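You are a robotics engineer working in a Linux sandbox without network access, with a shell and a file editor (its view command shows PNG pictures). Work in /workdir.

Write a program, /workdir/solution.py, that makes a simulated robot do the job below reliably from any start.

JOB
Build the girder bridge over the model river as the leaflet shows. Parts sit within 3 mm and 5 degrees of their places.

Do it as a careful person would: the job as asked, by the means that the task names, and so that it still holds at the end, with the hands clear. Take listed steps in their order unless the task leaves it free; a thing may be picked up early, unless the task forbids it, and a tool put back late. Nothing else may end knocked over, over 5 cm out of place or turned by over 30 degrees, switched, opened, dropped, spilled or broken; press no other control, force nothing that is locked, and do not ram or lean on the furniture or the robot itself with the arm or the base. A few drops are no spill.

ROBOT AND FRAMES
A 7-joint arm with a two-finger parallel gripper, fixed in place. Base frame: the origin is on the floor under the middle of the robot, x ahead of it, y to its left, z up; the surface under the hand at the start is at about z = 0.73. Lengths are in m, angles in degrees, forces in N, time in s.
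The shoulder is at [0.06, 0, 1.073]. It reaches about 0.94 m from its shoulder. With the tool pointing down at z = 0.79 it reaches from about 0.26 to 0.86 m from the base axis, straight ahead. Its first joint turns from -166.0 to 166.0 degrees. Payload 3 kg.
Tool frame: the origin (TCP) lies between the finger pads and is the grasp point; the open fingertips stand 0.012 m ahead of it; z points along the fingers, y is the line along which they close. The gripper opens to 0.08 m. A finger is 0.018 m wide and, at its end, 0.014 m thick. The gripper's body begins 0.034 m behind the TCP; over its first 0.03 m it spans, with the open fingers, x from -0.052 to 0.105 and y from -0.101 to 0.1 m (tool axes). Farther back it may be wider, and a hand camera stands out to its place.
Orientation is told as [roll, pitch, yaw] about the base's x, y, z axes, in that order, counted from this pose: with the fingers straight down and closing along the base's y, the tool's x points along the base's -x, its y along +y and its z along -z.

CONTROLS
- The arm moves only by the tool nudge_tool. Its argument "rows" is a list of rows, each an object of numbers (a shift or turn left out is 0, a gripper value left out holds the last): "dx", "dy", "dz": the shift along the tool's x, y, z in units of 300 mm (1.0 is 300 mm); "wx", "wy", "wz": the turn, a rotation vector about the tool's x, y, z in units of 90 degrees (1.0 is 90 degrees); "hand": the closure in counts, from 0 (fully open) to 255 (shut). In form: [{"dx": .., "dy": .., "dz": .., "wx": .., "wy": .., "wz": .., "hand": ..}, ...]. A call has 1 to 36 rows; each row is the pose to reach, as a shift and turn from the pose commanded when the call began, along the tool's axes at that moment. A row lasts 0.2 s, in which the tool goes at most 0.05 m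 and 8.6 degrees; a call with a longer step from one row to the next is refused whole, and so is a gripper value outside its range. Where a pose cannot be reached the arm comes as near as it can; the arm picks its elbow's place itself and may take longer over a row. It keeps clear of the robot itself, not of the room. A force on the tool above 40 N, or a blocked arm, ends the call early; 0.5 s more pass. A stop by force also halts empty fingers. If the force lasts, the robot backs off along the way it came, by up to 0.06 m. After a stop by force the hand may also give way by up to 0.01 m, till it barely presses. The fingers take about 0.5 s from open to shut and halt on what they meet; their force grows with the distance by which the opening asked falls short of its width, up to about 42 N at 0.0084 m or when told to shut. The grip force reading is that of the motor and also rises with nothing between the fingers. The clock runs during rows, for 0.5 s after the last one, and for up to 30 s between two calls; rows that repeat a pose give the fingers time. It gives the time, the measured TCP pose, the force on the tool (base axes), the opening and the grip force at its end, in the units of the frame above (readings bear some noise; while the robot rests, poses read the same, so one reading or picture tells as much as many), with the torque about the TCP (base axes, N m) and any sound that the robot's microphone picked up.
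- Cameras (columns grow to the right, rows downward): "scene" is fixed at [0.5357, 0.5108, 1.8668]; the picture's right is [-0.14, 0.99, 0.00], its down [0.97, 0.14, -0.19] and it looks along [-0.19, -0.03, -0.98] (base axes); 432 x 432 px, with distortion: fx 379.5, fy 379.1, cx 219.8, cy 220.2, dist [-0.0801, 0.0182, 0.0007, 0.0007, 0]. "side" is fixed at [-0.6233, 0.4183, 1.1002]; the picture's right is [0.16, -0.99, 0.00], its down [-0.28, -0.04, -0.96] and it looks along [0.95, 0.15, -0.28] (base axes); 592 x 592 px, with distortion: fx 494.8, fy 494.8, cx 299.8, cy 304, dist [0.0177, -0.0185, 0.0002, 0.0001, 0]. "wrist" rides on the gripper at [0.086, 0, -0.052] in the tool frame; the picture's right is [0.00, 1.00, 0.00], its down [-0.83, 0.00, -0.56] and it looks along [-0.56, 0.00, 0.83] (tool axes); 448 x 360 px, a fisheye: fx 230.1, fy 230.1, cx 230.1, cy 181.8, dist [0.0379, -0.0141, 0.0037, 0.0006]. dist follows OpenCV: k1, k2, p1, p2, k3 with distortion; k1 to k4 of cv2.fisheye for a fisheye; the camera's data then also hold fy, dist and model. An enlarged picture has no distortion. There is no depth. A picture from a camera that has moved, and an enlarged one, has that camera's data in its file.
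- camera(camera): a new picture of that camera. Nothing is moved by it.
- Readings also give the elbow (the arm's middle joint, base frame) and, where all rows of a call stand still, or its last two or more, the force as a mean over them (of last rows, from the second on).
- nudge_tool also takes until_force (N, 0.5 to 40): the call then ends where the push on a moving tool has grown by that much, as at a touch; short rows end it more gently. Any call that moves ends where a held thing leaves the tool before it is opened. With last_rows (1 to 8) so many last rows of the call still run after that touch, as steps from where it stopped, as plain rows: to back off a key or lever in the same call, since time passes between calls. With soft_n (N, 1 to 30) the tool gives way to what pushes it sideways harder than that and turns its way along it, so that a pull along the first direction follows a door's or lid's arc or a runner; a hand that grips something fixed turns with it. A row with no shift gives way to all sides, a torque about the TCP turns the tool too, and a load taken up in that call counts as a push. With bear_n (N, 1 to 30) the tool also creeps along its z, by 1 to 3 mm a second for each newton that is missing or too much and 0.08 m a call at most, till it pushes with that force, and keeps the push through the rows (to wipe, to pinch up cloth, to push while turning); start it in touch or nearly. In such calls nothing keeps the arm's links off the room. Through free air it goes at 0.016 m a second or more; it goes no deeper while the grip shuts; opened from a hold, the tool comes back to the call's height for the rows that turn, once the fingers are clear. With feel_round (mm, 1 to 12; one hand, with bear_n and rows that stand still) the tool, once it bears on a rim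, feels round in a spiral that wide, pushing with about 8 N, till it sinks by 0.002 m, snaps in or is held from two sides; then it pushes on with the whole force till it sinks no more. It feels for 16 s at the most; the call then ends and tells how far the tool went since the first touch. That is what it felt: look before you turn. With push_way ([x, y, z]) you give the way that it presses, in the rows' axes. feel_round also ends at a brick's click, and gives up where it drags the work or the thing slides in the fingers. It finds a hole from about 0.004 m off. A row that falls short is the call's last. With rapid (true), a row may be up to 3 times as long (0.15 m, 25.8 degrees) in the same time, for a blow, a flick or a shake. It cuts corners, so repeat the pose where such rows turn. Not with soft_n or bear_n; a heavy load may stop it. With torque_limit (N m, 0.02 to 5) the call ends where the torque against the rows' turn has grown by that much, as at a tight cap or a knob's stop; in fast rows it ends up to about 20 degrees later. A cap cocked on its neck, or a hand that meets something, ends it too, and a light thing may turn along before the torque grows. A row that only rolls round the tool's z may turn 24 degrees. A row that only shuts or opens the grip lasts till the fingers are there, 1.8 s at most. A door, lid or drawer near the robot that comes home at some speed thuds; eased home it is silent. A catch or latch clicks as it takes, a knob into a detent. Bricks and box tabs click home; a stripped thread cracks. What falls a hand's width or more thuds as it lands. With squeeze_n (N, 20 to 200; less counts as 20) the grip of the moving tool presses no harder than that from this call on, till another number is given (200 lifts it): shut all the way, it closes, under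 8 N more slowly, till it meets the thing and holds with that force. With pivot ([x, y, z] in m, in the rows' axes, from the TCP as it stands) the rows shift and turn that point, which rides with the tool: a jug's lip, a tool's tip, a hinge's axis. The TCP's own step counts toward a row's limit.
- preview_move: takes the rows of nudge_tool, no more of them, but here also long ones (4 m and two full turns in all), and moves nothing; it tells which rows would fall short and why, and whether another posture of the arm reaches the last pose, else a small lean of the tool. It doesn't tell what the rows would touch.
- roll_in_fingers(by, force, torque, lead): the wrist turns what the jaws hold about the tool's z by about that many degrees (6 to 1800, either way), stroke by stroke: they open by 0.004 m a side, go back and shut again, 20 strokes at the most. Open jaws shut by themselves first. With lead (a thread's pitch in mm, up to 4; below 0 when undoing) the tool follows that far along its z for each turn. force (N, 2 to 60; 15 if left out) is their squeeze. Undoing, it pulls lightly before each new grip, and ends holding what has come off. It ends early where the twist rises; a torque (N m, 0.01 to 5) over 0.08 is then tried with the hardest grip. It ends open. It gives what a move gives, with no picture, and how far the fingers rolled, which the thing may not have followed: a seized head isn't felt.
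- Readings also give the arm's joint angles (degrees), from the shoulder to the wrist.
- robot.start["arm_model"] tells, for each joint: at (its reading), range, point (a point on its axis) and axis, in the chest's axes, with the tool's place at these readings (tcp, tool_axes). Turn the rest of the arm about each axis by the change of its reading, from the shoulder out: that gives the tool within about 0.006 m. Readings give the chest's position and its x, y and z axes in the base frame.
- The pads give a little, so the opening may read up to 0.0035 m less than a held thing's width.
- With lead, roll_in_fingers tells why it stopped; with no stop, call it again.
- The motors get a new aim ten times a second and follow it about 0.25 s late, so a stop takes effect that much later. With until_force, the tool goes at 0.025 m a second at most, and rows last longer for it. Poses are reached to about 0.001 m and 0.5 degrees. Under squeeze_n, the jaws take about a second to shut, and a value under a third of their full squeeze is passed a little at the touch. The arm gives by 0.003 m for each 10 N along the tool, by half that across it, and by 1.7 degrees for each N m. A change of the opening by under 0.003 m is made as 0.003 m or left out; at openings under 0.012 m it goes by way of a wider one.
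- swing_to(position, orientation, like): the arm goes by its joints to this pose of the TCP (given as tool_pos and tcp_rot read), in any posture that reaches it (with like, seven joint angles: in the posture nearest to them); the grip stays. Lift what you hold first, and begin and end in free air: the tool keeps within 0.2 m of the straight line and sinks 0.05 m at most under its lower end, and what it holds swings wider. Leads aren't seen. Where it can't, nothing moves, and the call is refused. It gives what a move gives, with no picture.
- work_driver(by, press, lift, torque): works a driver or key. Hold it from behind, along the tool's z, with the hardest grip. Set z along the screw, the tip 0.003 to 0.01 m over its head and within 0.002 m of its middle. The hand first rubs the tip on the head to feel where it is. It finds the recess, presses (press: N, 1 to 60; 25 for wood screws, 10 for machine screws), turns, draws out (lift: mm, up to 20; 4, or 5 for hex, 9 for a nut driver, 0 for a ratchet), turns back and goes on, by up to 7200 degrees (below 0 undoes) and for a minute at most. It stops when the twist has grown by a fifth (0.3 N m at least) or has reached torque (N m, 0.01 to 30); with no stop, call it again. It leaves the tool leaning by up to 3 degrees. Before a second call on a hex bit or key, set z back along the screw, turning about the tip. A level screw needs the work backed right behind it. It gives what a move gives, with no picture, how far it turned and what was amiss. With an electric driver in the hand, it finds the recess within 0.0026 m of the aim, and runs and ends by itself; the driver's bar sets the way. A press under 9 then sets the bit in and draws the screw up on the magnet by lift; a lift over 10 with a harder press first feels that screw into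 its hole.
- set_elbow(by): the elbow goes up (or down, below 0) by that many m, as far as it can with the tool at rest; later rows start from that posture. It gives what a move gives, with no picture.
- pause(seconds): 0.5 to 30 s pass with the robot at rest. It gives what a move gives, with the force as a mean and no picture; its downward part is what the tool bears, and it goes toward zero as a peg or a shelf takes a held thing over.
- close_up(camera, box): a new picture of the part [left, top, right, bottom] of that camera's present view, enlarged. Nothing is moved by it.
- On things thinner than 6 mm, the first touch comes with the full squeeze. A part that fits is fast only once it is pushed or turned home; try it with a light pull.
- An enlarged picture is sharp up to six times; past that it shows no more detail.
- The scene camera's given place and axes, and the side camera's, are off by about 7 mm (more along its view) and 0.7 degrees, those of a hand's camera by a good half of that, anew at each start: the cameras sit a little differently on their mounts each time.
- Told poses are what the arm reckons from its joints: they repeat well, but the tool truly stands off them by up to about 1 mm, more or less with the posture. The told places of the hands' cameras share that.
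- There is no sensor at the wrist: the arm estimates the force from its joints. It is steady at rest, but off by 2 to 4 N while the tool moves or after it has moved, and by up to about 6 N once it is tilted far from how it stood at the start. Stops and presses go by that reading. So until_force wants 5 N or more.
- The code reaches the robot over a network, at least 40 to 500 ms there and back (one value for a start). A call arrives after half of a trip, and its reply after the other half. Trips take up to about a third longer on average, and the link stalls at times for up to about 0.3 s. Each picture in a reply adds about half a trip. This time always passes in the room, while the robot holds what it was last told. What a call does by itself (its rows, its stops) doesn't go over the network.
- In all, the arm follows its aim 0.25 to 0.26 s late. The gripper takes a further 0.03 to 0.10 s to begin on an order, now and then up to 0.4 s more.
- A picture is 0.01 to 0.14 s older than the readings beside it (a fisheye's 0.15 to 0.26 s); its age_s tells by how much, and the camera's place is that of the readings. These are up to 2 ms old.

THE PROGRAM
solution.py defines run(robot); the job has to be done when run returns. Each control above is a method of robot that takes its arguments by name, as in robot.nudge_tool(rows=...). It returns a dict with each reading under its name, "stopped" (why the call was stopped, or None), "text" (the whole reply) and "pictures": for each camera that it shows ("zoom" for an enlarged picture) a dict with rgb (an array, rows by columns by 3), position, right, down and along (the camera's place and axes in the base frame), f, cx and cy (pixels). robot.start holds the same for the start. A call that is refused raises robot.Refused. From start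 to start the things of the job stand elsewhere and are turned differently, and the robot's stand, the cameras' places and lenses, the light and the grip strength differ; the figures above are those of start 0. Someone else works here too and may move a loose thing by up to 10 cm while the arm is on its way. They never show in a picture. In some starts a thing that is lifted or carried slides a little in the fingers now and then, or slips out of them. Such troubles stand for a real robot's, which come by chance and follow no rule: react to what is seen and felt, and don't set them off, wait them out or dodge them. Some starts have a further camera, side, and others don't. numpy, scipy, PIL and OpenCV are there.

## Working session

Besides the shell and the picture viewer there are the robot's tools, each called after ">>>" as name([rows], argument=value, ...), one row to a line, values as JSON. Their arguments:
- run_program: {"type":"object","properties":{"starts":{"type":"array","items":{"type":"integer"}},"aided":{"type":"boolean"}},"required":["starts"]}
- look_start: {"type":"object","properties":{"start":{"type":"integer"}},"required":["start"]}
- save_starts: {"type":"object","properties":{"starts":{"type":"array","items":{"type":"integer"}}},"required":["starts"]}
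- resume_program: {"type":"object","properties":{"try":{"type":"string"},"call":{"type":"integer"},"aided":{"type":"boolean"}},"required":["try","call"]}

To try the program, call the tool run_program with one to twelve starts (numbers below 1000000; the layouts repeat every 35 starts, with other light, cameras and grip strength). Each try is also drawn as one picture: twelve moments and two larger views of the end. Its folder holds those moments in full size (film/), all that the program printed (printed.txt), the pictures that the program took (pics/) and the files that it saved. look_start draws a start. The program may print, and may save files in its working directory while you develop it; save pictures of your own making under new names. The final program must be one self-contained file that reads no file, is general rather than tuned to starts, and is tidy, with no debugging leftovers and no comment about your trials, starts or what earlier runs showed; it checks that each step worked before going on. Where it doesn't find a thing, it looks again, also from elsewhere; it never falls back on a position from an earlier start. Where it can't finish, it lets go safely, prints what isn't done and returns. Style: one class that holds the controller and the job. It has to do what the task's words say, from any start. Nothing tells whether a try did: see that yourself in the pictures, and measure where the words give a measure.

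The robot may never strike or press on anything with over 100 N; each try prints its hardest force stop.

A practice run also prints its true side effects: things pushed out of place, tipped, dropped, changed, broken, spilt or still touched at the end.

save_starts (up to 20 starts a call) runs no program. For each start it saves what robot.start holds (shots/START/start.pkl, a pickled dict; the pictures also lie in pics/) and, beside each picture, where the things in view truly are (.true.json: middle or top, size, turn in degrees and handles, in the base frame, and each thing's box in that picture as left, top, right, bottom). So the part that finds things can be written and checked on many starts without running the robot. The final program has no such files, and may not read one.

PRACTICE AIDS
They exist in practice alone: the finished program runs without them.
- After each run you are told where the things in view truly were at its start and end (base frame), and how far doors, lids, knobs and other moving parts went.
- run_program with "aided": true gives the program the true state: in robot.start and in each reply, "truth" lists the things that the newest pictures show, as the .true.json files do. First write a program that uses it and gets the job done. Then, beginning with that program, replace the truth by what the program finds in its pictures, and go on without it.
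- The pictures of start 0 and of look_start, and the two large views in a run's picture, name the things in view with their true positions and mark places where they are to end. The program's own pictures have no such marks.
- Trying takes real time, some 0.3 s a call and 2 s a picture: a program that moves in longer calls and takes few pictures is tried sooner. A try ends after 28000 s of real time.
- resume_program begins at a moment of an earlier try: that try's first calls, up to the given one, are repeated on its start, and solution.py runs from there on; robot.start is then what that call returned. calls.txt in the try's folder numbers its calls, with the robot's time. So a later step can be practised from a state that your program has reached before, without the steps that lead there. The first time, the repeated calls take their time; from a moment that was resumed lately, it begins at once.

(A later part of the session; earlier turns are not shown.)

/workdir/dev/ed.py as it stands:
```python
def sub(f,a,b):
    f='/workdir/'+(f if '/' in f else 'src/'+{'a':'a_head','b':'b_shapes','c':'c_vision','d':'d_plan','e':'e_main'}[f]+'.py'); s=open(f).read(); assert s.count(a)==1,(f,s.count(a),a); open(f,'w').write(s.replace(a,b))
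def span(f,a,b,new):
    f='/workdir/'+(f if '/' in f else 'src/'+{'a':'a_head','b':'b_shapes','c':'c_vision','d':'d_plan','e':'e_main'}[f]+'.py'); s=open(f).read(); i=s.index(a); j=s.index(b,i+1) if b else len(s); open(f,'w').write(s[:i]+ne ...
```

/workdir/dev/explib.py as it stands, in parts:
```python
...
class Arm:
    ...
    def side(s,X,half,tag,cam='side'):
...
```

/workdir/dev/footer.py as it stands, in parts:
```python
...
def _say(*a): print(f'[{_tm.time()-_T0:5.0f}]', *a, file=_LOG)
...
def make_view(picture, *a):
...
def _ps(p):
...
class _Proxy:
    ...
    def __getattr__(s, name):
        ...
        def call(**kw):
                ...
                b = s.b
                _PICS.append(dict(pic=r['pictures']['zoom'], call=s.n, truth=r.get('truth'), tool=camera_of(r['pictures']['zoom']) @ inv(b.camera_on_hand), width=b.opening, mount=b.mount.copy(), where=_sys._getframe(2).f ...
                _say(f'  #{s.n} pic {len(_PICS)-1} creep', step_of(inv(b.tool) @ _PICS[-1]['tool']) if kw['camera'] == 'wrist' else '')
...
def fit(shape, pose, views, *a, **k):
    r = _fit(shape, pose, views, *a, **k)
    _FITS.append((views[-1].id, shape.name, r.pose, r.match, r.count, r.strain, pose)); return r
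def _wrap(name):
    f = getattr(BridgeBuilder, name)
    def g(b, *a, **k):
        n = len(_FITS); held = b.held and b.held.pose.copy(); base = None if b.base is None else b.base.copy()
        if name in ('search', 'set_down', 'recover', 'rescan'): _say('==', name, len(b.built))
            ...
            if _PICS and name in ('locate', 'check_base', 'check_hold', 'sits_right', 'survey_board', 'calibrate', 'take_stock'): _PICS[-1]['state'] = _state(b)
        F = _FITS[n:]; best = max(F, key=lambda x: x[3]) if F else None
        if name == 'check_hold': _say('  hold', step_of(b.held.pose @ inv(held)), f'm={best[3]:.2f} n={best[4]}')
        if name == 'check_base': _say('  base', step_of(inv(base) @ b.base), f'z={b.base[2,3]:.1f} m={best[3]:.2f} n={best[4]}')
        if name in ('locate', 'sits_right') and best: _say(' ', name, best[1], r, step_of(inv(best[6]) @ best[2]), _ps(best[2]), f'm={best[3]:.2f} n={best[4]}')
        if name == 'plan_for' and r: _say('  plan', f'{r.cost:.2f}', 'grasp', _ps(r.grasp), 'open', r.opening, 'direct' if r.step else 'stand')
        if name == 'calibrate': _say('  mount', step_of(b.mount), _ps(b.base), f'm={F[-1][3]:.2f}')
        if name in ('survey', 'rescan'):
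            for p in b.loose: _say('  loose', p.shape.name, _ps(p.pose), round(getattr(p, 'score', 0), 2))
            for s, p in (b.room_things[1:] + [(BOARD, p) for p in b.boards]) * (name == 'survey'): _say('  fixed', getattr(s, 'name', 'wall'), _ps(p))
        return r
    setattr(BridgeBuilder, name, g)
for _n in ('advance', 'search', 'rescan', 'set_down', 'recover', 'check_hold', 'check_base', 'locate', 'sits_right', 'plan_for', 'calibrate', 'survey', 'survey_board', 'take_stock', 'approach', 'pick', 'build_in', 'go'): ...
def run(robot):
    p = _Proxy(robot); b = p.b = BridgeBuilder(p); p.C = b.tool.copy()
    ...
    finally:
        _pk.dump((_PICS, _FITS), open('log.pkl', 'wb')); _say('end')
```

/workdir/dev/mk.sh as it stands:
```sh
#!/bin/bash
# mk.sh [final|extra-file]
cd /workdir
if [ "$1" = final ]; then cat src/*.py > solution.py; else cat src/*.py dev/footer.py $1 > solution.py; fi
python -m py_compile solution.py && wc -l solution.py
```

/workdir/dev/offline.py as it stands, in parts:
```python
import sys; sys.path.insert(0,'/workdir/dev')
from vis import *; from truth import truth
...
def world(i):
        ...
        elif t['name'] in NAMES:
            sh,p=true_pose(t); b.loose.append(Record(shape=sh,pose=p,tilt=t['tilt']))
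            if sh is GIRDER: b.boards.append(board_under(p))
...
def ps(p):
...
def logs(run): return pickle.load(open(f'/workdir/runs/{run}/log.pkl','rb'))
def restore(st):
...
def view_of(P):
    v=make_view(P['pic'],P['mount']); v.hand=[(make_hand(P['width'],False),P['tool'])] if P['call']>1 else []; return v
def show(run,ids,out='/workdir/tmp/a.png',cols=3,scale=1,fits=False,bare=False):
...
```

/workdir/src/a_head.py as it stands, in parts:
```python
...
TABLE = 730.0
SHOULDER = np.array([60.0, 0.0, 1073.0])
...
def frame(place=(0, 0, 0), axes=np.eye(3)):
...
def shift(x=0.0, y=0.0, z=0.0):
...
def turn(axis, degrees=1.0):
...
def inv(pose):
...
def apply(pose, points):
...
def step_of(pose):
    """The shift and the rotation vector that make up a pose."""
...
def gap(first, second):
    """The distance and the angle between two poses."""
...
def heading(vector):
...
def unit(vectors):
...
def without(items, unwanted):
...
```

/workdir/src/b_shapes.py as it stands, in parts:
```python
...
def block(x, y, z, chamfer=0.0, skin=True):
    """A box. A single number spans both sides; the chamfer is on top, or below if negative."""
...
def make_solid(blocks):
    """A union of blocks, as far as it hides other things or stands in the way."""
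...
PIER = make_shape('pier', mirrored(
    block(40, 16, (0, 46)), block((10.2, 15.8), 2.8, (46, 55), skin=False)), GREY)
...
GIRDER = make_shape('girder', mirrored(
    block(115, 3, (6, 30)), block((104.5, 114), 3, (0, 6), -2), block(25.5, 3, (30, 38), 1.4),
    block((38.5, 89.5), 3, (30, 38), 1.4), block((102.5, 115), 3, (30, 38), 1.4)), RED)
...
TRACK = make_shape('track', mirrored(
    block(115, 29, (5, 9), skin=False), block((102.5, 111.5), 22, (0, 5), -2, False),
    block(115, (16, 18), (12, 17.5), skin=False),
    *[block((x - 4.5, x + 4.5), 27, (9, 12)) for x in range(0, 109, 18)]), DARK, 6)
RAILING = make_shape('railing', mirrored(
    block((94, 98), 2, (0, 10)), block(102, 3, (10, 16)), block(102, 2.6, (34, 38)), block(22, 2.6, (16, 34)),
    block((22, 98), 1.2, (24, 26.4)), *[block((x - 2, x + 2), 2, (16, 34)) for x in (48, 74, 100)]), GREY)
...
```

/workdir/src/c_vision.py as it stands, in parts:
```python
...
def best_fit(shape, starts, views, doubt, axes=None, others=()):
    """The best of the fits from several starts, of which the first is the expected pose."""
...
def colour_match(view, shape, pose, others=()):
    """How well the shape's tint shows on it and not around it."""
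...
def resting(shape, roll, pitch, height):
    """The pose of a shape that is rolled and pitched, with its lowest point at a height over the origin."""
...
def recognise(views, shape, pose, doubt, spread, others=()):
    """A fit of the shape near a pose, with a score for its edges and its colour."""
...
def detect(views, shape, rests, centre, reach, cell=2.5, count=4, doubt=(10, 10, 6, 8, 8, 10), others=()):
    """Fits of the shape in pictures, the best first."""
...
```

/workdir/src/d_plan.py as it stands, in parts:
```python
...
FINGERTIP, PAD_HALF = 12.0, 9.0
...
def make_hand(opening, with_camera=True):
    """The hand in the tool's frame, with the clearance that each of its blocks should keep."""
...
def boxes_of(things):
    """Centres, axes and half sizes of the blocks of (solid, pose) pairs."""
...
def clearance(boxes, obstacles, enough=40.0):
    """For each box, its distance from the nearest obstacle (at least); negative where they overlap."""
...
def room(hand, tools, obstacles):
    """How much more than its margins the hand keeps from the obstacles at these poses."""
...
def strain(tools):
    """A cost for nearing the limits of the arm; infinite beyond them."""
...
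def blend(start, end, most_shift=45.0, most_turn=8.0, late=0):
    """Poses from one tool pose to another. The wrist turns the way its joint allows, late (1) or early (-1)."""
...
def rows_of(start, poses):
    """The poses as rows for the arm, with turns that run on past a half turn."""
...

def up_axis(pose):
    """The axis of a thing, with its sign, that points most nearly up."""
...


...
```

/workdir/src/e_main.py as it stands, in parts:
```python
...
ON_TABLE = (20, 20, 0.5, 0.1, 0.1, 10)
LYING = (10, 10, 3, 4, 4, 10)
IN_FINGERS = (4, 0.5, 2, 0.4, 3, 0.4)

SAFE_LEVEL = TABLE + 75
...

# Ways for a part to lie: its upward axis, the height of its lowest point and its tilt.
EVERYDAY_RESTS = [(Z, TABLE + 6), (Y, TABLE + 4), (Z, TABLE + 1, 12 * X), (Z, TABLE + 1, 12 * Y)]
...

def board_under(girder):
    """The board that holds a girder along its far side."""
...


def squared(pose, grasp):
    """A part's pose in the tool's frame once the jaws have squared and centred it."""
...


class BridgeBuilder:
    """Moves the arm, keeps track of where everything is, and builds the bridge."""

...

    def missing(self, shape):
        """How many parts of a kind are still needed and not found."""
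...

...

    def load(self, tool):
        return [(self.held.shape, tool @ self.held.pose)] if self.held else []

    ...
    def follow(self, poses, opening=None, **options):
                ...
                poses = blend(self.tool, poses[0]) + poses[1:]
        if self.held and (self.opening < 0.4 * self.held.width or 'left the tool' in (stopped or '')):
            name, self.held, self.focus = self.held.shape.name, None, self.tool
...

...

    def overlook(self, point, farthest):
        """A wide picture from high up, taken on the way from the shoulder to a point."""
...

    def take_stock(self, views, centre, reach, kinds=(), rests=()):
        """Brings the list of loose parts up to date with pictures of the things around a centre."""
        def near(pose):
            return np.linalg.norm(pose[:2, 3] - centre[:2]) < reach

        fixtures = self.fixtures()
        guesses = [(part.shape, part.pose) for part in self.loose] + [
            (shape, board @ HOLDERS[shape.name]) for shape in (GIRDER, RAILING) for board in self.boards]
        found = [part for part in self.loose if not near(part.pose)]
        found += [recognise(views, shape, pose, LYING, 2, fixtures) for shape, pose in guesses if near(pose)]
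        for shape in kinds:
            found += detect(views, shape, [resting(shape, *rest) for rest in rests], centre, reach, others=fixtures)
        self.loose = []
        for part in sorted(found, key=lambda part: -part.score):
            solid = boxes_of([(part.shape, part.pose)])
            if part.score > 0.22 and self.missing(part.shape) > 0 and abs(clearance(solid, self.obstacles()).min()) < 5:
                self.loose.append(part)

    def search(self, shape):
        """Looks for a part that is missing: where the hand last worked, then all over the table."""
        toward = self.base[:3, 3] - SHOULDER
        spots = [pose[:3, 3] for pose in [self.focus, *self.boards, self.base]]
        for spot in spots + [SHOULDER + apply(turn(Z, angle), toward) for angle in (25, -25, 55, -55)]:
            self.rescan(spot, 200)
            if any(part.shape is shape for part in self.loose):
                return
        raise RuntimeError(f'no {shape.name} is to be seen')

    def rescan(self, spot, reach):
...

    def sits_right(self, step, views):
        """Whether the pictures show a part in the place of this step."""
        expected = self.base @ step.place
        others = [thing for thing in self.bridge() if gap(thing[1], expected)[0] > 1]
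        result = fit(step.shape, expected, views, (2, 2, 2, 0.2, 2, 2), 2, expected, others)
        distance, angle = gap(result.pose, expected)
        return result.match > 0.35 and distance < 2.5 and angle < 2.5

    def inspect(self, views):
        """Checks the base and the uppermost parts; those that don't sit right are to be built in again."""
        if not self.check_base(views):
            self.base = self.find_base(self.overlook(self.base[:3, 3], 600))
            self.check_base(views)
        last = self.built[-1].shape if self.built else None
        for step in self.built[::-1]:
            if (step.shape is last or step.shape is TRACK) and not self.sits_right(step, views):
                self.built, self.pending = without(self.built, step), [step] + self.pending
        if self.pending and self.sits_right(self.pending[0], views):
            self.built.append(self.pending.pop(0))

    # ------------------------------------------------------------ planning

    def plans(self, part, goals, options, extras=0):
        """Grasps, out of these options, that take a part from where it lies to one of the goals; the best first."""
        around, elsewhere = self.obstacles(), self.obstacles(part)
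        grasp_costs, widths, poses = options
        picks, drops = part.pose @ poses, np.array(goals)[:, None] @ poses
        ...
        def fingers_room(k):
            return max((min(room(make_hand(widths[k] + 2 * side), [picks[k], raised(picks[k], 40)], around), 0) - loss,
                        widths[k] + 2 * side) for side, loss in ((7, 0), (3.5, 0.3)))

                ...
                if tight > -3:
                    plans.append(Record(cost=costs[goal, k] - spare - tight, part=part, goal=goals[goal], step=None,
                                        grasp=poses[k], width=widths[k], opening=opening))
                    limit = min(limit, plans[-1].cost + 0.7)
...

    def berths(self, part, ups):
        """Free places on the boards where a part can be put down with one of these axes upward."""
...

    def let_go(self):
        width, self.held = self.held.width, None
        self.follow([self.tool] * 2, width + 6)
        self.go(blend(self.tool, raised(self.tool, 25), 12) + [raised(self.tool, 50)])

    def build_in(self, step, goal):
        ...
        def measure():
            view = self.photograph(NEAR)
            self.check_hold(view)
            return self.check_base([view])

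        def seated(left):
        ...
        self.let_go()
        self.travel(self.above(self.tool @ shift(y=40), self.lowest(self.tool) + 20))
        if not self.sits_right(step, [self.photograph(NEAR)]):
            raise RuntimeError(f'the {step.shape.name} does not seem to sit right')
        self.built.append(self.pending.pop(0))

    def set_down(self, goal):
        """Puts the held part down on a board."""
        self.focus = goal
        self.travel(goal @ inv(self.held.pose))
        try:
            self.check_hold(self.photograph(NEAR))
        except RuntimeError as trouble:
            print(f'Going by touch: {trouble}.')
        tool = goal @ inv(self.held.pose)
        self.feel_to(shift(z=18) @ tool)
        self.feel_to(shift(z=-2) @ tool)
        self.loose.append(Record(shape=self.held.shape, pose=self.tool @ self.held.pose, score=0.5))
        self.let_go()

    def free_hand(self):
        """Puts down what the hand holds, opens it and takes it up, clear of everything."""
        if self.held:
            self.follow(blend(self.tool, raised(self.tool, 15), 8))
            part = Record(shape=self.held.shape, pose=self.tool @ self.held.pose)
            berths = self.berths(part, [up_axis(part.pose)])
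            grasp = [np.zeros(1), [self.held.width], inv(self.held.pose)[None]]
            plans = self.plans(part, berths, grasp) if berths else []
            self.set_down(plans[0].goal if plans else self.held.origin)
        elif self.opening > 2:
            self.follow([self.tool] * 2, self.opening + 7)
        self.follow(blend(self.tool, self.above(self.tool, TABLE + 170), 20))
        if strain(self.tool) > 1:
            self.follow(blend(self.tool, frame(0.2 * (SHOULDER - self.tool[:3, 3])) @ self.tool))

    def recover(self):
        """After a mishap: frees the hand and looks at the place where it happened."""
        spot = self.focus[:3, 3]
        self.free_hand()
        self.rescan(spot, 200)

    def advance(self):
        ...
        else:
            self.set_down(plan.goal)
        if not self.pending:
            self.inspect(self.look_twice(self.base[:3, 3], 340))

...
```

```bash
cd /workdir && python - <<'E'
import sys; sys.path.insert(0,'/workdir/dev')
from ed import *
span('d','def up_axis(',None,'''def roll_of(pose):
    """How far a part is rolled about its length from standing upright."""
    return heading(pose[2, [2, 1]])


def grasps(shape, roll):
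    """Ways to grip a part that is rolled by this much: their costs, widths and tool poses in its frame.

    At a multiple of 90 degrees the pads lie on its faces; otherwise they pinch two of its edges.
    """
    closing, up = turn(X, roll)[1:3, :3]
    leans = [(pitch, cant, turn(Y, pitch) @ turn(X, cant))
             for pitch in (0, 10, -10, 20, -20, *range(30, 61, 5), *range(-60, -29, 5))
             for cant in ((0,) if roll % 90 else (0, 5, -5, 10, -10))]
    half, options = shape.high[0], []

    def section(x, reach):
        points = shape.vertices[(shape.lows[:, 0] < x + reach) & (shape.highs[:, 0] > x - reach)].reshape(-1, 3)
        return points @ closing, points @ up

    for way, offset in product((1, -1), [x for x in range(-98, 99, 14) if abs(x) <= half - PAD_HALF]):
        along = np.cross(way * closing, -up)
        axes = frame(axes=np.array([along, way * closing, -up]).T)
        spans, heights = section(offset * along[0], PAD_HALF)
        low, high = spans.min(), spans.max()
        sides = heights[spans < low + 0.6], heights[spans > high - 0.6]
        if roll % 90:
            top, depth = min(side.max() for side in sides), 9
        else:
            top, depth = np.concatenate(sides).max(), min(np.ptp(np.concatenate(sides)) - 1.5, 20)
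        if shape is TRACK and roll == 0:
            depth = 6.4
        uneven = np.ptp(section(offset * along[0], 17)[0]) > high - low + 1
        for (pitch, cant, lean), short in product(leans, np.arange(0, min(depth - 2.9, 8), 2.5)):
            drop = FINGERTIP * lean[2, 2] + PAD_HALF * abs(lean[2, 0])
            place = offset * along + closing * (low + high) / 2 + up * (top - depth + short + drop)
            cost = (abs(offset) / 35 + max(pitch, -1.4 * pitch) / (2 * min(depth, 15)) + 6 * short / depth
                    + abs(cant) / 4 + 4 * (uneven and abs(pitch) > 15))
            # The camera has to see the held part well, and of a plain railing also its end.
            cost += max(35 + offset - half, 0) / 8 + 4 * (shape is RAILING and roll == 0 and offset + pitch / 2 < 28)
            options.append((cost, round(high - low, 1), frame(place) @ axes @ lean))
    return [np.array(column) for column in zip(*[option for option in options if option[1] < 72])]
''')
span('e','# Ways for a part to lie','def board_under','''# Ways for a part to lie: its roll, its pitch and the height of its lowest point over the table.
EVERYDAY_RESTS = [(0, 0, 6), (90, 0, 4), (12, 0, 1), (0, 12, 1)]
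FALLEN_RESTS = [*product(range(0, 181, 30), (0, 15, -15, 40, -40), (2, 15)), (0, 90, 6), (0, 70, 4), (90, 70, 4)]
PERCHED_RESTS = [*product(range(0, 181, 45), (0, 15, -15), range(30, 121, 15)),
                 *product(range(0, 181, 45), (35, -35, 60, -60), (15, 35, 60))]


''')
span('e','def squared(','class Bridge','''def settled(shape, pose):
    """The pose of a part made level on the top that it seems to rest on, or None if it doesn't."""
    up = np.round(pose[2, :3])
    height = apply(pose, shape.middle)[2] - abs(up) @ (shape.high - shape.middle)
    level = min(TOPS, key=lambda top: abs(top - height))
    if abs(level - height) > 3.5 or unit(up) @ pose[2, :3] < np.cos(np.radians(3.5)) or abs(up).sum() != 1:
        return None
    middle = frame(apply(pose, shape.middle))
    return middle @ shift(z=level - height) @ turn(np.degrees(np.cross(pose[:3, :3] @ up, Z))) @ inv(middle) @ pose


def squared(pose, grasp):
    """A part's pose in the tool's frame once the jaws have squared and centred it."""
    pose = turn(np.degrees(np.cross(pose[:3, :3] @ np.round(grasp[:3, 1]), Y))) @ pose
    return shift(y=-apply(pose, grasp[:3, 3])[1]) @ pose


''')
sub('e','LYING = (10, 10, 3, 4, 4, 10)\n','LYING = (10, 10, 3, 4, 4, 10)\nUNMOVED = (1.5, 1.5, 1, 0.7, 0.7, 0.7)\n')
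span('e','    def missing(self, shape):','    def load(','''    def missing(self, shape, score=0.0):
        """How many parts of a kind are still needed, and not found with at least this score."""
        return (sum(step.shape is shape for step in self.pending)
                - sum(part.shape is shape and part.score >= score for part in self.loose))

    def missing_kinds(self):
        return [shape for shape in KINDS if self.missing(shape, 0.48) > 0]

''')
sub('e',"self.opening < 0.4 * self.held.width or","self.opening < 2.5 or")
sub('e','''    def overlook(self''','''    def look_aside(self, tool, opening=None):
        """A close picture from beside a pose, which shows the flank of a part that is in line with it."""
        obstacles, sides = self.obstacles(), [self.above(tool @ shift(y=side)) for side in (40, -40)]
        self.travel(min(sides, key=lambda pose: strain(pose) - room(make_hand(80), [pose], obstacles) / 10), opening)
        return self.photograph(NEAR)

    def overlook(self''')
span('e','    def take_stock(','    def search(','''    def take_stock(self, views, centre, reach, kinds=(), rests=()):
        """Brings the list of loose parts up to date with pictures of the things around a centre."""
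        fixtures, found = self.fixtures(), []
        for part in self.loose:
            again = recognise(views, part.shape, part.pose, UNMOVED, 1.5, fixtures)
            found.append(again if np.linalg.norm(part.pose[:2, 3] - centre[:2]) < reach and again.count > 60 else part)
        for shape, board in product((GIRDER, RAILING), self.boards):
            part = recognise(views, shape, board @ HOLDERS[shape.name], UNMOVED, 1.5, fixtures)
            if part.score > 0.2 and part.count > 150:
                part.score += 0.3
                found.append(part)
        for shape in kinds:
            poses = [resting(shape, roll, pitch, TABLE + height) for roll, pitch, height in rests]
            found += detect(views, shape, poses, centre, reach, others=fixtures)
        if kinds and self.pending:
            step = self.pending[0]
            found += [recognise(views, step.shape, self.base @ step.place @ shift(x, 0, 3), LYING, 3, fixtures)
                      for x in (0, 9, -9)]
        self.loose = []
        for part in sorted(found, key=lambda part: -part.score):
            contact = clearance(boxes_of([(part.shape, part.pose)]), self.obstacles()).min()
            sunk = part.shape.name in HOLDERS and any(gap(part.pose, board @ HOLDERS[part.shape.name])[0] < 8
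                                                      for board in self.boards)
            if part.score > 0.22 and self.missing(part.shape) > 0 and (sunk or -4.5 < contact < 5) and all(
                    gap(part.pose, other.pose)[0] > 8 for other in self.loose if other.shape is part.shape):
                self.loose.append(part)

''')
span('e','    def sits_right(','    # ------------------------------------------------------------ planning','''    def sits_right(self, step, views):
        """Whether the pictures show a part in the place of this step; None if they don't show the place."""
        expected = self.base @ step.place
        others = [thing for thing in self.bridge() if gap(thing[1], expected)[0] > 1]
        starts = [expected @ shift(x) for x in (0, 6, -6, 12, -12)]
        result = best_fit(step.shape, starts, views, (2, 2, 2, 0.5, 2, 2), expected, others)
        distance, angle = gap(result.pose, expected)
        if result.count < 60:
            return None
        colour = max(colour_match(view, step.shape, result.pose, others) for view in views)
        return bool(distance < 3 and angle < 2.5 and result.match > (0.3 if colour > 0.3 else 0.5))

    def inspect(self, views):
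        """Checks the base and the uppermost parts; those that don't sit right are to be built in again."""
        if not self.check_base(views):
            self.base = self.find_base(self.overlook(self.base[:3, 3], 600))
            self.check_base(views)
        last = self.built[-1].shape if self.built else None
        for step in self.built[::-1]:
            if step.shape is last and self.sits_right(step, views) is False:
                self.built, self.pending = without(self.built, step), [step] + self.pending
        if self.pending and self.sits_right(self.pending[0], views):
            self.built.append(self.pending.pop(0))

''')
span('e','    def berths(','    def let_go(','''    def berths(self, part, attitudes):
        """Free places on the boards where a part can be put down with one of these rolls and pitches."""
        shape, obstacles, places = part.shape, self.obstacles(part), []
        if shape.name in HOLDERS and attitudes == [(0, 0)]:
            poses = [board @ HOLDERS[shape.name] @ half for board in self.boards for half in HALF_TURNS]
            return [pose for pose in poses if all(gap(pose, other.pose)[0] > 20 for other in self.loose)]
        post = make_solid([block(25, 25, (11, 100))])
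        spots = [board @ shift(x, y) for board in self.boards for x in (-70, 0, 70) for y in (-100, -50, 0)]
        spots.sort(key=lambda spot: gap(spot, part.pose)[0] / 20 + np.linalg.norm(spot[:3, 3] - SHOULDER) / 10
                   - clearance(boxes_of([(post, spot)]), obstacles, 80).min())
        for attitude in attitudes:
            rest = resting(shape, *attitude, 8.4)
            poses = [spot @ turn(Z, angle) @ rest for spot in spots for angle in range(0, 360, 45)]
            places += [pose for pose in poses
                       if clearance(boxes_of([(shape, shift(z=12) @ pose)]), obstacles).min() > 11][:16]
        return places

    def plans_by_berth(self, part, goals, roll):
        """Grasps that put a part down where it can be taken to a goal: upright, or on its end if it has fallen."""
        berths = self.berths(part, [(0, 90), (0, -90)] if roll else [(0, 0)])
        lying, upright, onward = part.pose, grasps(part.shape, 0), []
        for part.pose in berths:
            onward.append(min((plan.cost for plan in self.plans(part, goals, upright)), default=np.inf))
        part.pose = lying
        return self.plans(part, berths, grasps(part.shape, roll), np.add(onward, 3))

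    def plans_to_clear(self, part):
        """Grasps that merely take a part to a free place, as it lies."""
        roll, plans = roll_of(part.pose), []
        berths = self.berths(part, [(roll, 0)])
        for angle in range(int(round(roll / 15)) * 15 - 30, int(round(roll / 15)) * 15 + 31, 15):
            plans += self.plans(part, berths, grasps(part.shape, angle), 10 + abs(angle - roll) / 15)
        for plan in plans:
            plan.rough = True
        return plans

    def plan_for(self, part, step):
        """The next transfer of a part on its way into the bridge, or None."""
        goals = [self.base @ step.place @ half for half in HALF_TURNS]
        roll = 0 if abs(part.pose[2, 0]) > 0.9 else 90 * round(roll_of(part.pose) / 90)
        plans = [] if roll else self.plans(part, goals, grasps(part.shape, 0))
        for plan in plans:
            plan.step = step
        if all(plan.cost > 8 for plan in plans):
            plans += self.plans_by_berth(part, goals, roll)
        if all(plan.cost > 18 for plan in plans):
            plans += self.plans_to_clear(part)
        for plan in sorted(plans, key=lambda plan: plan.cost + 8 * plan.rough)[:10]:
            pick, drop = part.pose @ plan.grasp, plan.goal @ plan.grasp
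            if self.reachable([raised(pick, 80), pick, raised(pick, 100), raised(drop, 50), drop]):
                return plan
        return None

    # ------------------------------------------------------------ handling

    def locate(self, part, views):
        """Corrects a loose part's pose from close pictures; tells whether it is still there."""
        shape, others = part.shape, self.things(part)
        steps = [(0, 0), (0, 3), (0, -3)] + [(x, 0) for x in (4.5, -4.5, 9, -9, 18, -18)]
        best = best_fit(shape, [part.pose @ shift(*step) for step in steps], views, LYING, others=others)
        colour = max(colour_match(view, shape, best.pose, others) for view in views)
        if best.count < 40 or best.match < (0.35 if colour > 0.3 else 0.55):
            return False
        part.pose, level = best.pose, settled(shape, best.pose)
        if level is not None:
            result = fit(shape, level, views, (5, 5, 0.3, 0.1, 0.1, 5), 1.5, others=others)
            if result.merit > best.merit - 0.03:
                part.pose = result.pose
        return True

    def approach(self, step):
        """Brings the open hand over a part for this step; gives the plan for it."""
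        parts = sorted((part for part in self.loose if part.shape is step.shape),
                       key=lambda part: gap(part.pose, self.base @ step.place)[0] / 2000 - part.pose[2, 2])
        for part in parts:
            self.focus = part.pose
            for _ in range(4):
                plan, expected = self.plan_for(part, step), part.pose
                if plan is None:
                    break
                views = [self.look_aside(expected @ plan.grasp, plan.opening)]
                self.travel(self.above(expected @ plan.grasp))
                if not self.locate(part, views + [self.photograph(NEAR)]):
                    self.failed_grasps.append(expected @ plan.grasp)
                    raise RuntimeError(f'the {part.shape.name} is not where it was')
                if max(gap(expected, part.pose)) < 4:
                    return plan
        raise RuntimeError(f'there is no way to grip the {step.shape.name}')

    def pick(self, plan):
        part = plan.part
        tool = part.pose @ plan.grasp
        self.go(blend(self.tool, raised(tool, self.tool[2, 3] - tool[2, 3])))
        self.failed_grasps.append(tool)
        if self.feel_to(tool) > 2.5:
            raise RuntimeError(f'the fingers met something beside the {part.shape.name}')
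        self.follow([self.tool] * 2, 0, squeeze_n=40)
        if self.opening < 2.5 or not (plan.rough or -4 < self.opening - plan.width < 2.5):
            raise RuntimeError(f'the fingers did not close on the {part.shape.name}')
        self.failed_grasps.pop()
        self.loose, pose = without(self.loose, part), inv(self.tool) @ part.pose
        self.held = Record(shape=part.shape, pose=pose if plan.rough else squared(pose, plan.grasp), rough=plan.rough,
                           grip=plan.grasp[:3, 3], origin=part.pose)
        self.go(blend(self.tool, raised(self.tool, 22), 8))

    def check_hold(self, view):
        """Measures how the held part sits in the fingers, where it may have slid; tells whether it could."""
        held = self.held
        for slides in (product((0, 5, -5, 10, -10), (0, 4), (0, 5, -5)),
                       product((0, 6, -6, 12, -12, 18, -18), (0, 5), (0, 7, -7, 14, -14, 21, -21))):
            starts = [self.tool @ shift(x, 0, z) @ turn(Y, pitch) @ held.pose for x, z, pitch in slides]
            best = best_fit(held.shape, starts, [view], IN_FINGERS, self.tool)
            if best.match > 0.55 and best.merit > 0.48:
                break
        if best.match < 0.35:
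            return False
        # The jaws centre what they hold, which shows where their middle truly is.
        aside = shift(y=apply(inv(self.tool) @ best.pose, held.grip)[1] * (abs(held.pose[1, 1]) > 0.99))
        self.tool, self.offset = self.tool @ aside, self.offset @ aside
        self.camera_on_hand = inv(aside) @ self.camera_on_hand
        held.pose = inv(self.tool) @ best.pose
        return True

''')
sub('e','''        width, self.held = self.held.width, None
        self.follow([self.tool] * 2, width + 6)
''','''        play, self.held = 16 if self.held.rough else 6.5, None
        self.follow([self.tool] * 2, self.opening + play)
''')
sub('e','''            self.check_hold(view)
            return self.check_base([view])
''','''            if not self.check_hold(view):
                raise RuntimeError(f'the {step.shape.name} cannot be made out in the fingers')
            return self.check_base([view])
''')
sub('e','''        self.travel(self.above(self.tool @ shift(y=40), self.lowest(self.tool) + 20))
        if not self.sits_right(step, [self.photograph(NEAR)]):
            raise RuntimeError(f'the {step.shape.name} does not seem to sit right')
        self.built.append(self.pending.pop(0))
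''','''        self.built.append(self.pending.pop(0))
        if not self.sits_right(step, [self.photograph(NEAR), self.look_aside(self.tool)]):
            raise RuntimeError(f'the {step.shape.name} does not seem to sit right')
''')
span('e','    def set_down(','    def recover(','''    def set_down(self, goal):
        """Puts the held part down on a board: by sight as far as it shows, then by touch."""
        self.focus = goal
        self.travel(goal @ inv(self.held.pose))
        seen = not self.held.rough and self.check_hold(self.photograph(NEAR))
        tool = goal @ inv(self.held.pose)
        self.feel_to(shift(z=18) @ tool)
        self.feel_to(shift(z=-2 if seen else -12) @ tool)
        self.loose.append(Record(shape=self.held.shape, pose=self.tool @ self.held.pose, score=0.5))
        self.let_go()
        return seen

    def free_hand(self):
        """Puts down what the hand holds, opens it and takes it up, clear of everything."""
        if self.held:
            self.follow(blend(self.tool, raised(self.tool, 15), 8))
            part = Record(shape=self.held.shape, pose=self.tool @ self.held.pose)
            berths = self.berths(part, [(90 * round(roll_of(part.pose) / 90), 0)])
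            plans = self.plans(part, berths, [np.zeros(1), [self.opening], inv(self.held.pose)[None]])
            self.set_down(plans[0].goal if plans else self.held.origin)
        elif self.opening > 2.5:
            self.follow([self.tool] * 2, self.opening + 7)
        self.follow(blend(self.tool, self.above(self.tool, TABLE + 170), 20))
        if strain(self.tool) > 1:
            self.follow(blend(self.tool, frame(0.2 * (SHOULDER - self.tool[:3, 3])) @ self.tool))

''')
sub('e','''        else:
            self.set_down(plan.goal)
        if not self.pending''','''        elif not self.set_down(plan.goal):
            self.rescan(plan.goal[:3, 3], 200)
        if not self.pending''')
sub('e','''        around, elsewhere = self.obstacles(), self.obstacles(part)
''','''        if not goals or not options:
            return []
        around, elsewhere = self.obstacles(), self.obstacles(part)
''')
sub('e',"step=None,\n                                        grasp=poses[k], width=widths[k], opening=opening))","step=None,\n                                        rough=False, grasp=poses[k], width=widths[k], opening=opening))")
sub('e','''        spot = self.focus[:3, 3]
        self.free_hand()
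        self.rescan(spot, 200)
''','''        spot, holding = self.focus[:3, 3], self.held is not None
        self.free_hand()
        if holding:
            self.rescan(self.focus[:3, 3], 200)
        self.rescan(spot, 200)
''')
sub('e','''                        widths[k] + 2 * side) for side, loss in ((7, 0), (3.5, 0.3)))''','''                        widths[k] + 2 * side) for side, loss in ((7, 0), (3.5, 0.3)) if widths[k] + 2 * side <= 80)''')
E
cat > dev/drops.py <<'E'

# ======== practice: deliberate drops ========
_rng = np.random.default_rng(int(1e4 * abs(_tm.time() % 10)))
_DROPPED = set(); _P = 0.45
_go = BridgeBuilder.go
def _drop_go(b, poses, opening=None):
    names = [_sys._getframe(k).f_code.co_name for k in range(1, 5)]
    n = len(b.built)
    if b.held and 'travel' in names and 'build_in' in names and n not in _DROPPED:
        _DROPPED.add(n)
        if _rng.random() < _P * (1.6 if b.held.shape.name in HOLDERS else 1):
            k = int(_rng.integers(1, len(poses) + 1)); name = b.held.shape.name
            pre = poses[:max(k - 6, 0)]
            if pre: b.follow(pre)
            seq = poses[len(pre):k + 2]; rows = rows_of(b.tool, seq); rows[max(len(rows) - 3, 0)]['hand'] = 255 * (1 - (b.opening + 10) / 80)
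            b.held = None; b.note(b.robot.nudge_tool(rows=rows)); b.focus = b.tool
            _say('** DROP', name, k, len(poses)); raise RuntimeError(f'drop {name}')
    return _go(b, poses, opening)
BridgeBuilder.go = _drop_go
E
python - <<'E'
f=open('/workdir/dev/footer.py').read()
f=f.replace("r.match, r.count, r.strain, pose)","r.match, r.count, r.merit, pose)")
f=f.replace("best = max(F, key=lambda x: x[3]) if F else None","best = _BEST[0] if F else None")
f=f.replace("def _wrap(name):","_BEST = [None]; _bf = best_fit\ndef best_fit(shape, starts, *a, **k):\n    r = _bf(shape, starts, *a, **k); _BEST[0] = (0, shape.name, r.pose, r.match, r.count, r.merit, starts[0]); return r\ndef _wrap(name):")
f=f.replace("if name == 'check_hold': _say('  hold', step_of(b.held.pose @ inv(held)), f'm={best[3]:.2f} n={best[4]}')","if name == 'check_hold': _say('  hold', step_of(b.held.pose @ inv(held)), f'm={best[3]:.2f}/{best[5]:.2f} n={best[4]}')")
f=f.replace("f'z={b.base[2,3]:.1f} m={best[3]:.2f} n={best[4]}'","f'm={F[-1][3]:.2f}'")
f=f.replace("_ps(best[2]), f'm={best[3]:.2f} n={best[4]}')","_ps(best[2]), f'm={best[3]:.2f}/{best[5]:.2f} n={best[4]}')")
f=f.replace("'direct' if r.step else 'stand'","'direct' if r.step else 'clear' if r.rough else 'berth'")
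f=f.replace("            for p in b.loose: _say('  loose', p.shape.name, _ps(p.pose), round(getattr(p, 'score', 0), 2))","""            for p in b.loose:
                if name == 'survey' or not any(n == p.shape.name and gap(q, p.pose)[0] < 4 for n, q in before): _say('  loose', p.shape.name, _ps(p.pose), round(getattr(p, 'score', 0), 2))
            if name == 'rescan':
                for t in _PICS[-1]['truth'] or []:
                    key = t['name'].split()[-1]
                    if key in ('pier', 'cap', 'girder', 'beam', 'railing', 'deck') and not any(np.linalg.norm(apply(q, s.middle) - np.multiply(t['centre'], 1000)) < 5 for s, q in b.things()): _say('  ?? UNKNOWN', key, t['centre'], t['yaw'], t['tilt'])""")
f=f.replace("        n = len(_FITS); held","        before = [(p.shape.name, p.pose) for p in b.loose]; n = len(_FITS); held")
f=f.replace("    _FITS.append((views","    del _FITS[:-3000 if len(_FITS) > 1e9 else 0]\n    _FITS.append((views").replace("    del _FITS[:-3000 if len(_FITS) > 1e9 else 0]\n","")
# keep pictures on disk, not in memory
f=f.replace("_PICS.append(dict(pic=r['pictures']['zoom'],","_PICS.append(dict(pic=dict(r['pictures']['zoom'], rgb=cv2.imencode('.png', r['pictures']['zoom']['rgb'])[1]),")
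f=f.replace("_pk.dump((_PICS, _FITS)","_pk.dump((_PICS, [])")
f=f.replace("        F = _FITS[n:];","        F = _FITS[n:]\n        if name == 'advance': _FITS.clear()\n        pass;")
open('/workdir/dev/footer.py','w').write(f)
o=open('/workdir/dev/offline.py').read()
o=o.replace("    v=make_view(P['pic'],P['mount'])","    pic=P['pic'] if P['pic']['rgb'].ndim==3 else dict(P['pic'],rgb=cv2.imdecode(P['pic']['rgb'],1))\n    v=make_view(pic,P['mount'])")
o=o.replace("tilt=t['tilt']))","tilt=t['tilt'],score=.7))")
open('/workdir/dev/offline.py','w').write(o)
E
dev/mk.sh && cat > tmp/t5.py <<'E'
import sys,resource; sys.path.insert(0,'dev')
from offline import *
P,F=logs('014_start101'); b=restore(P[13]['state']); b.loose=[p for p in b.loose if p.shape is not RAILING and not (p.shape is PIER and p.pose[2,2]<.5)]
V=[view_of(P[i]) for i in (12,13)]; b.look_twice=lambda *a:V; t=time.time()
b.rescan(np.array([532,373,812.]),200); print(time.time()-t,resource.getrusage(0).ru_maxrss//1024)
for p in b.loose:
    if p.shape in (PIER,) if False else p.shape is PIER or p.shape is RAILING: print(p.shape.name,ps(p.pose),apply(p.pose,p.shape.middle),p.score)
p=min([p for p in b.loose if p.shape is PIER],key=lambda p:p.pose[2,2]); t=time.time(); r=b.plan_for(p,STEPS[0]); print(r and (r.cost,ps(r.grasp),r.rough,r.width,r.opening),time.time()-t)
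E
python tmp/t5.py; python dev/offline.py 3 31 0 19
```

```text
1412 solution.py
68.6637499332428 275
railing [699.9 248.4 738.6][ -0.  -0. -47.] [699.96 248.57 757.63] 0.8757238486943251
pier [539.9 322.2 772.2][127.  -2.  49.] [557.01 308.18 755.79] 0.7011023212309357
pier [145.2 568.1 738.9][  0.   0. 108.] [145.26 568.12 766.39] 0.5
railing [628.8 558.9 734.6][ 92.   1. 139.] [641.17 573.26 733.78] 0.28468936098781933
(np.float64(15.9062830289026), '[28.   6.1 19.5][-60.   5. 171.]', True, np.float64(55.8), np.float64(69.8)) 10.487712383270264
3 pi:0.3 FAIL:pier ca:0.8 ca:0.2 gi:1.1/p20 gi:0.3 cr:0.1 cr:0.0 cr:0.3 crS:11.5/p60 cr:2.0/p30 tr:1.3 ra:0.9 ra:1.1 10s
31 pi:0.2 pi:0.1 ca:0.3 ca:0.1 gi:0.2 gi:1.2/p20 cr:0.2 cr:0.3 cr:0.4 crS:11.2/p60 cr:1.8/p40 tr:1.3 ra:0.9 ra:0.9 4s
0 pi:0.3 piS:7.3/p50 pi:1.7/p30 ca:0.2 ca:0.2 gi:0.3 gi:3.1/p35 cr:0.2 cr:0.2 cr:0.3 cr:0.1 tr:1.4 ra:1.2 ra:1.9/p10 4s
19 pi:0.2 pi:0.1 ca:0.1 ca:0.0 gi:0.2 gi:0.1 cr:0.1 cr:0.1 cr:0.1 cr:0.2 tr:6.3/p20 ra:1.1 ra:0.9 4s
```

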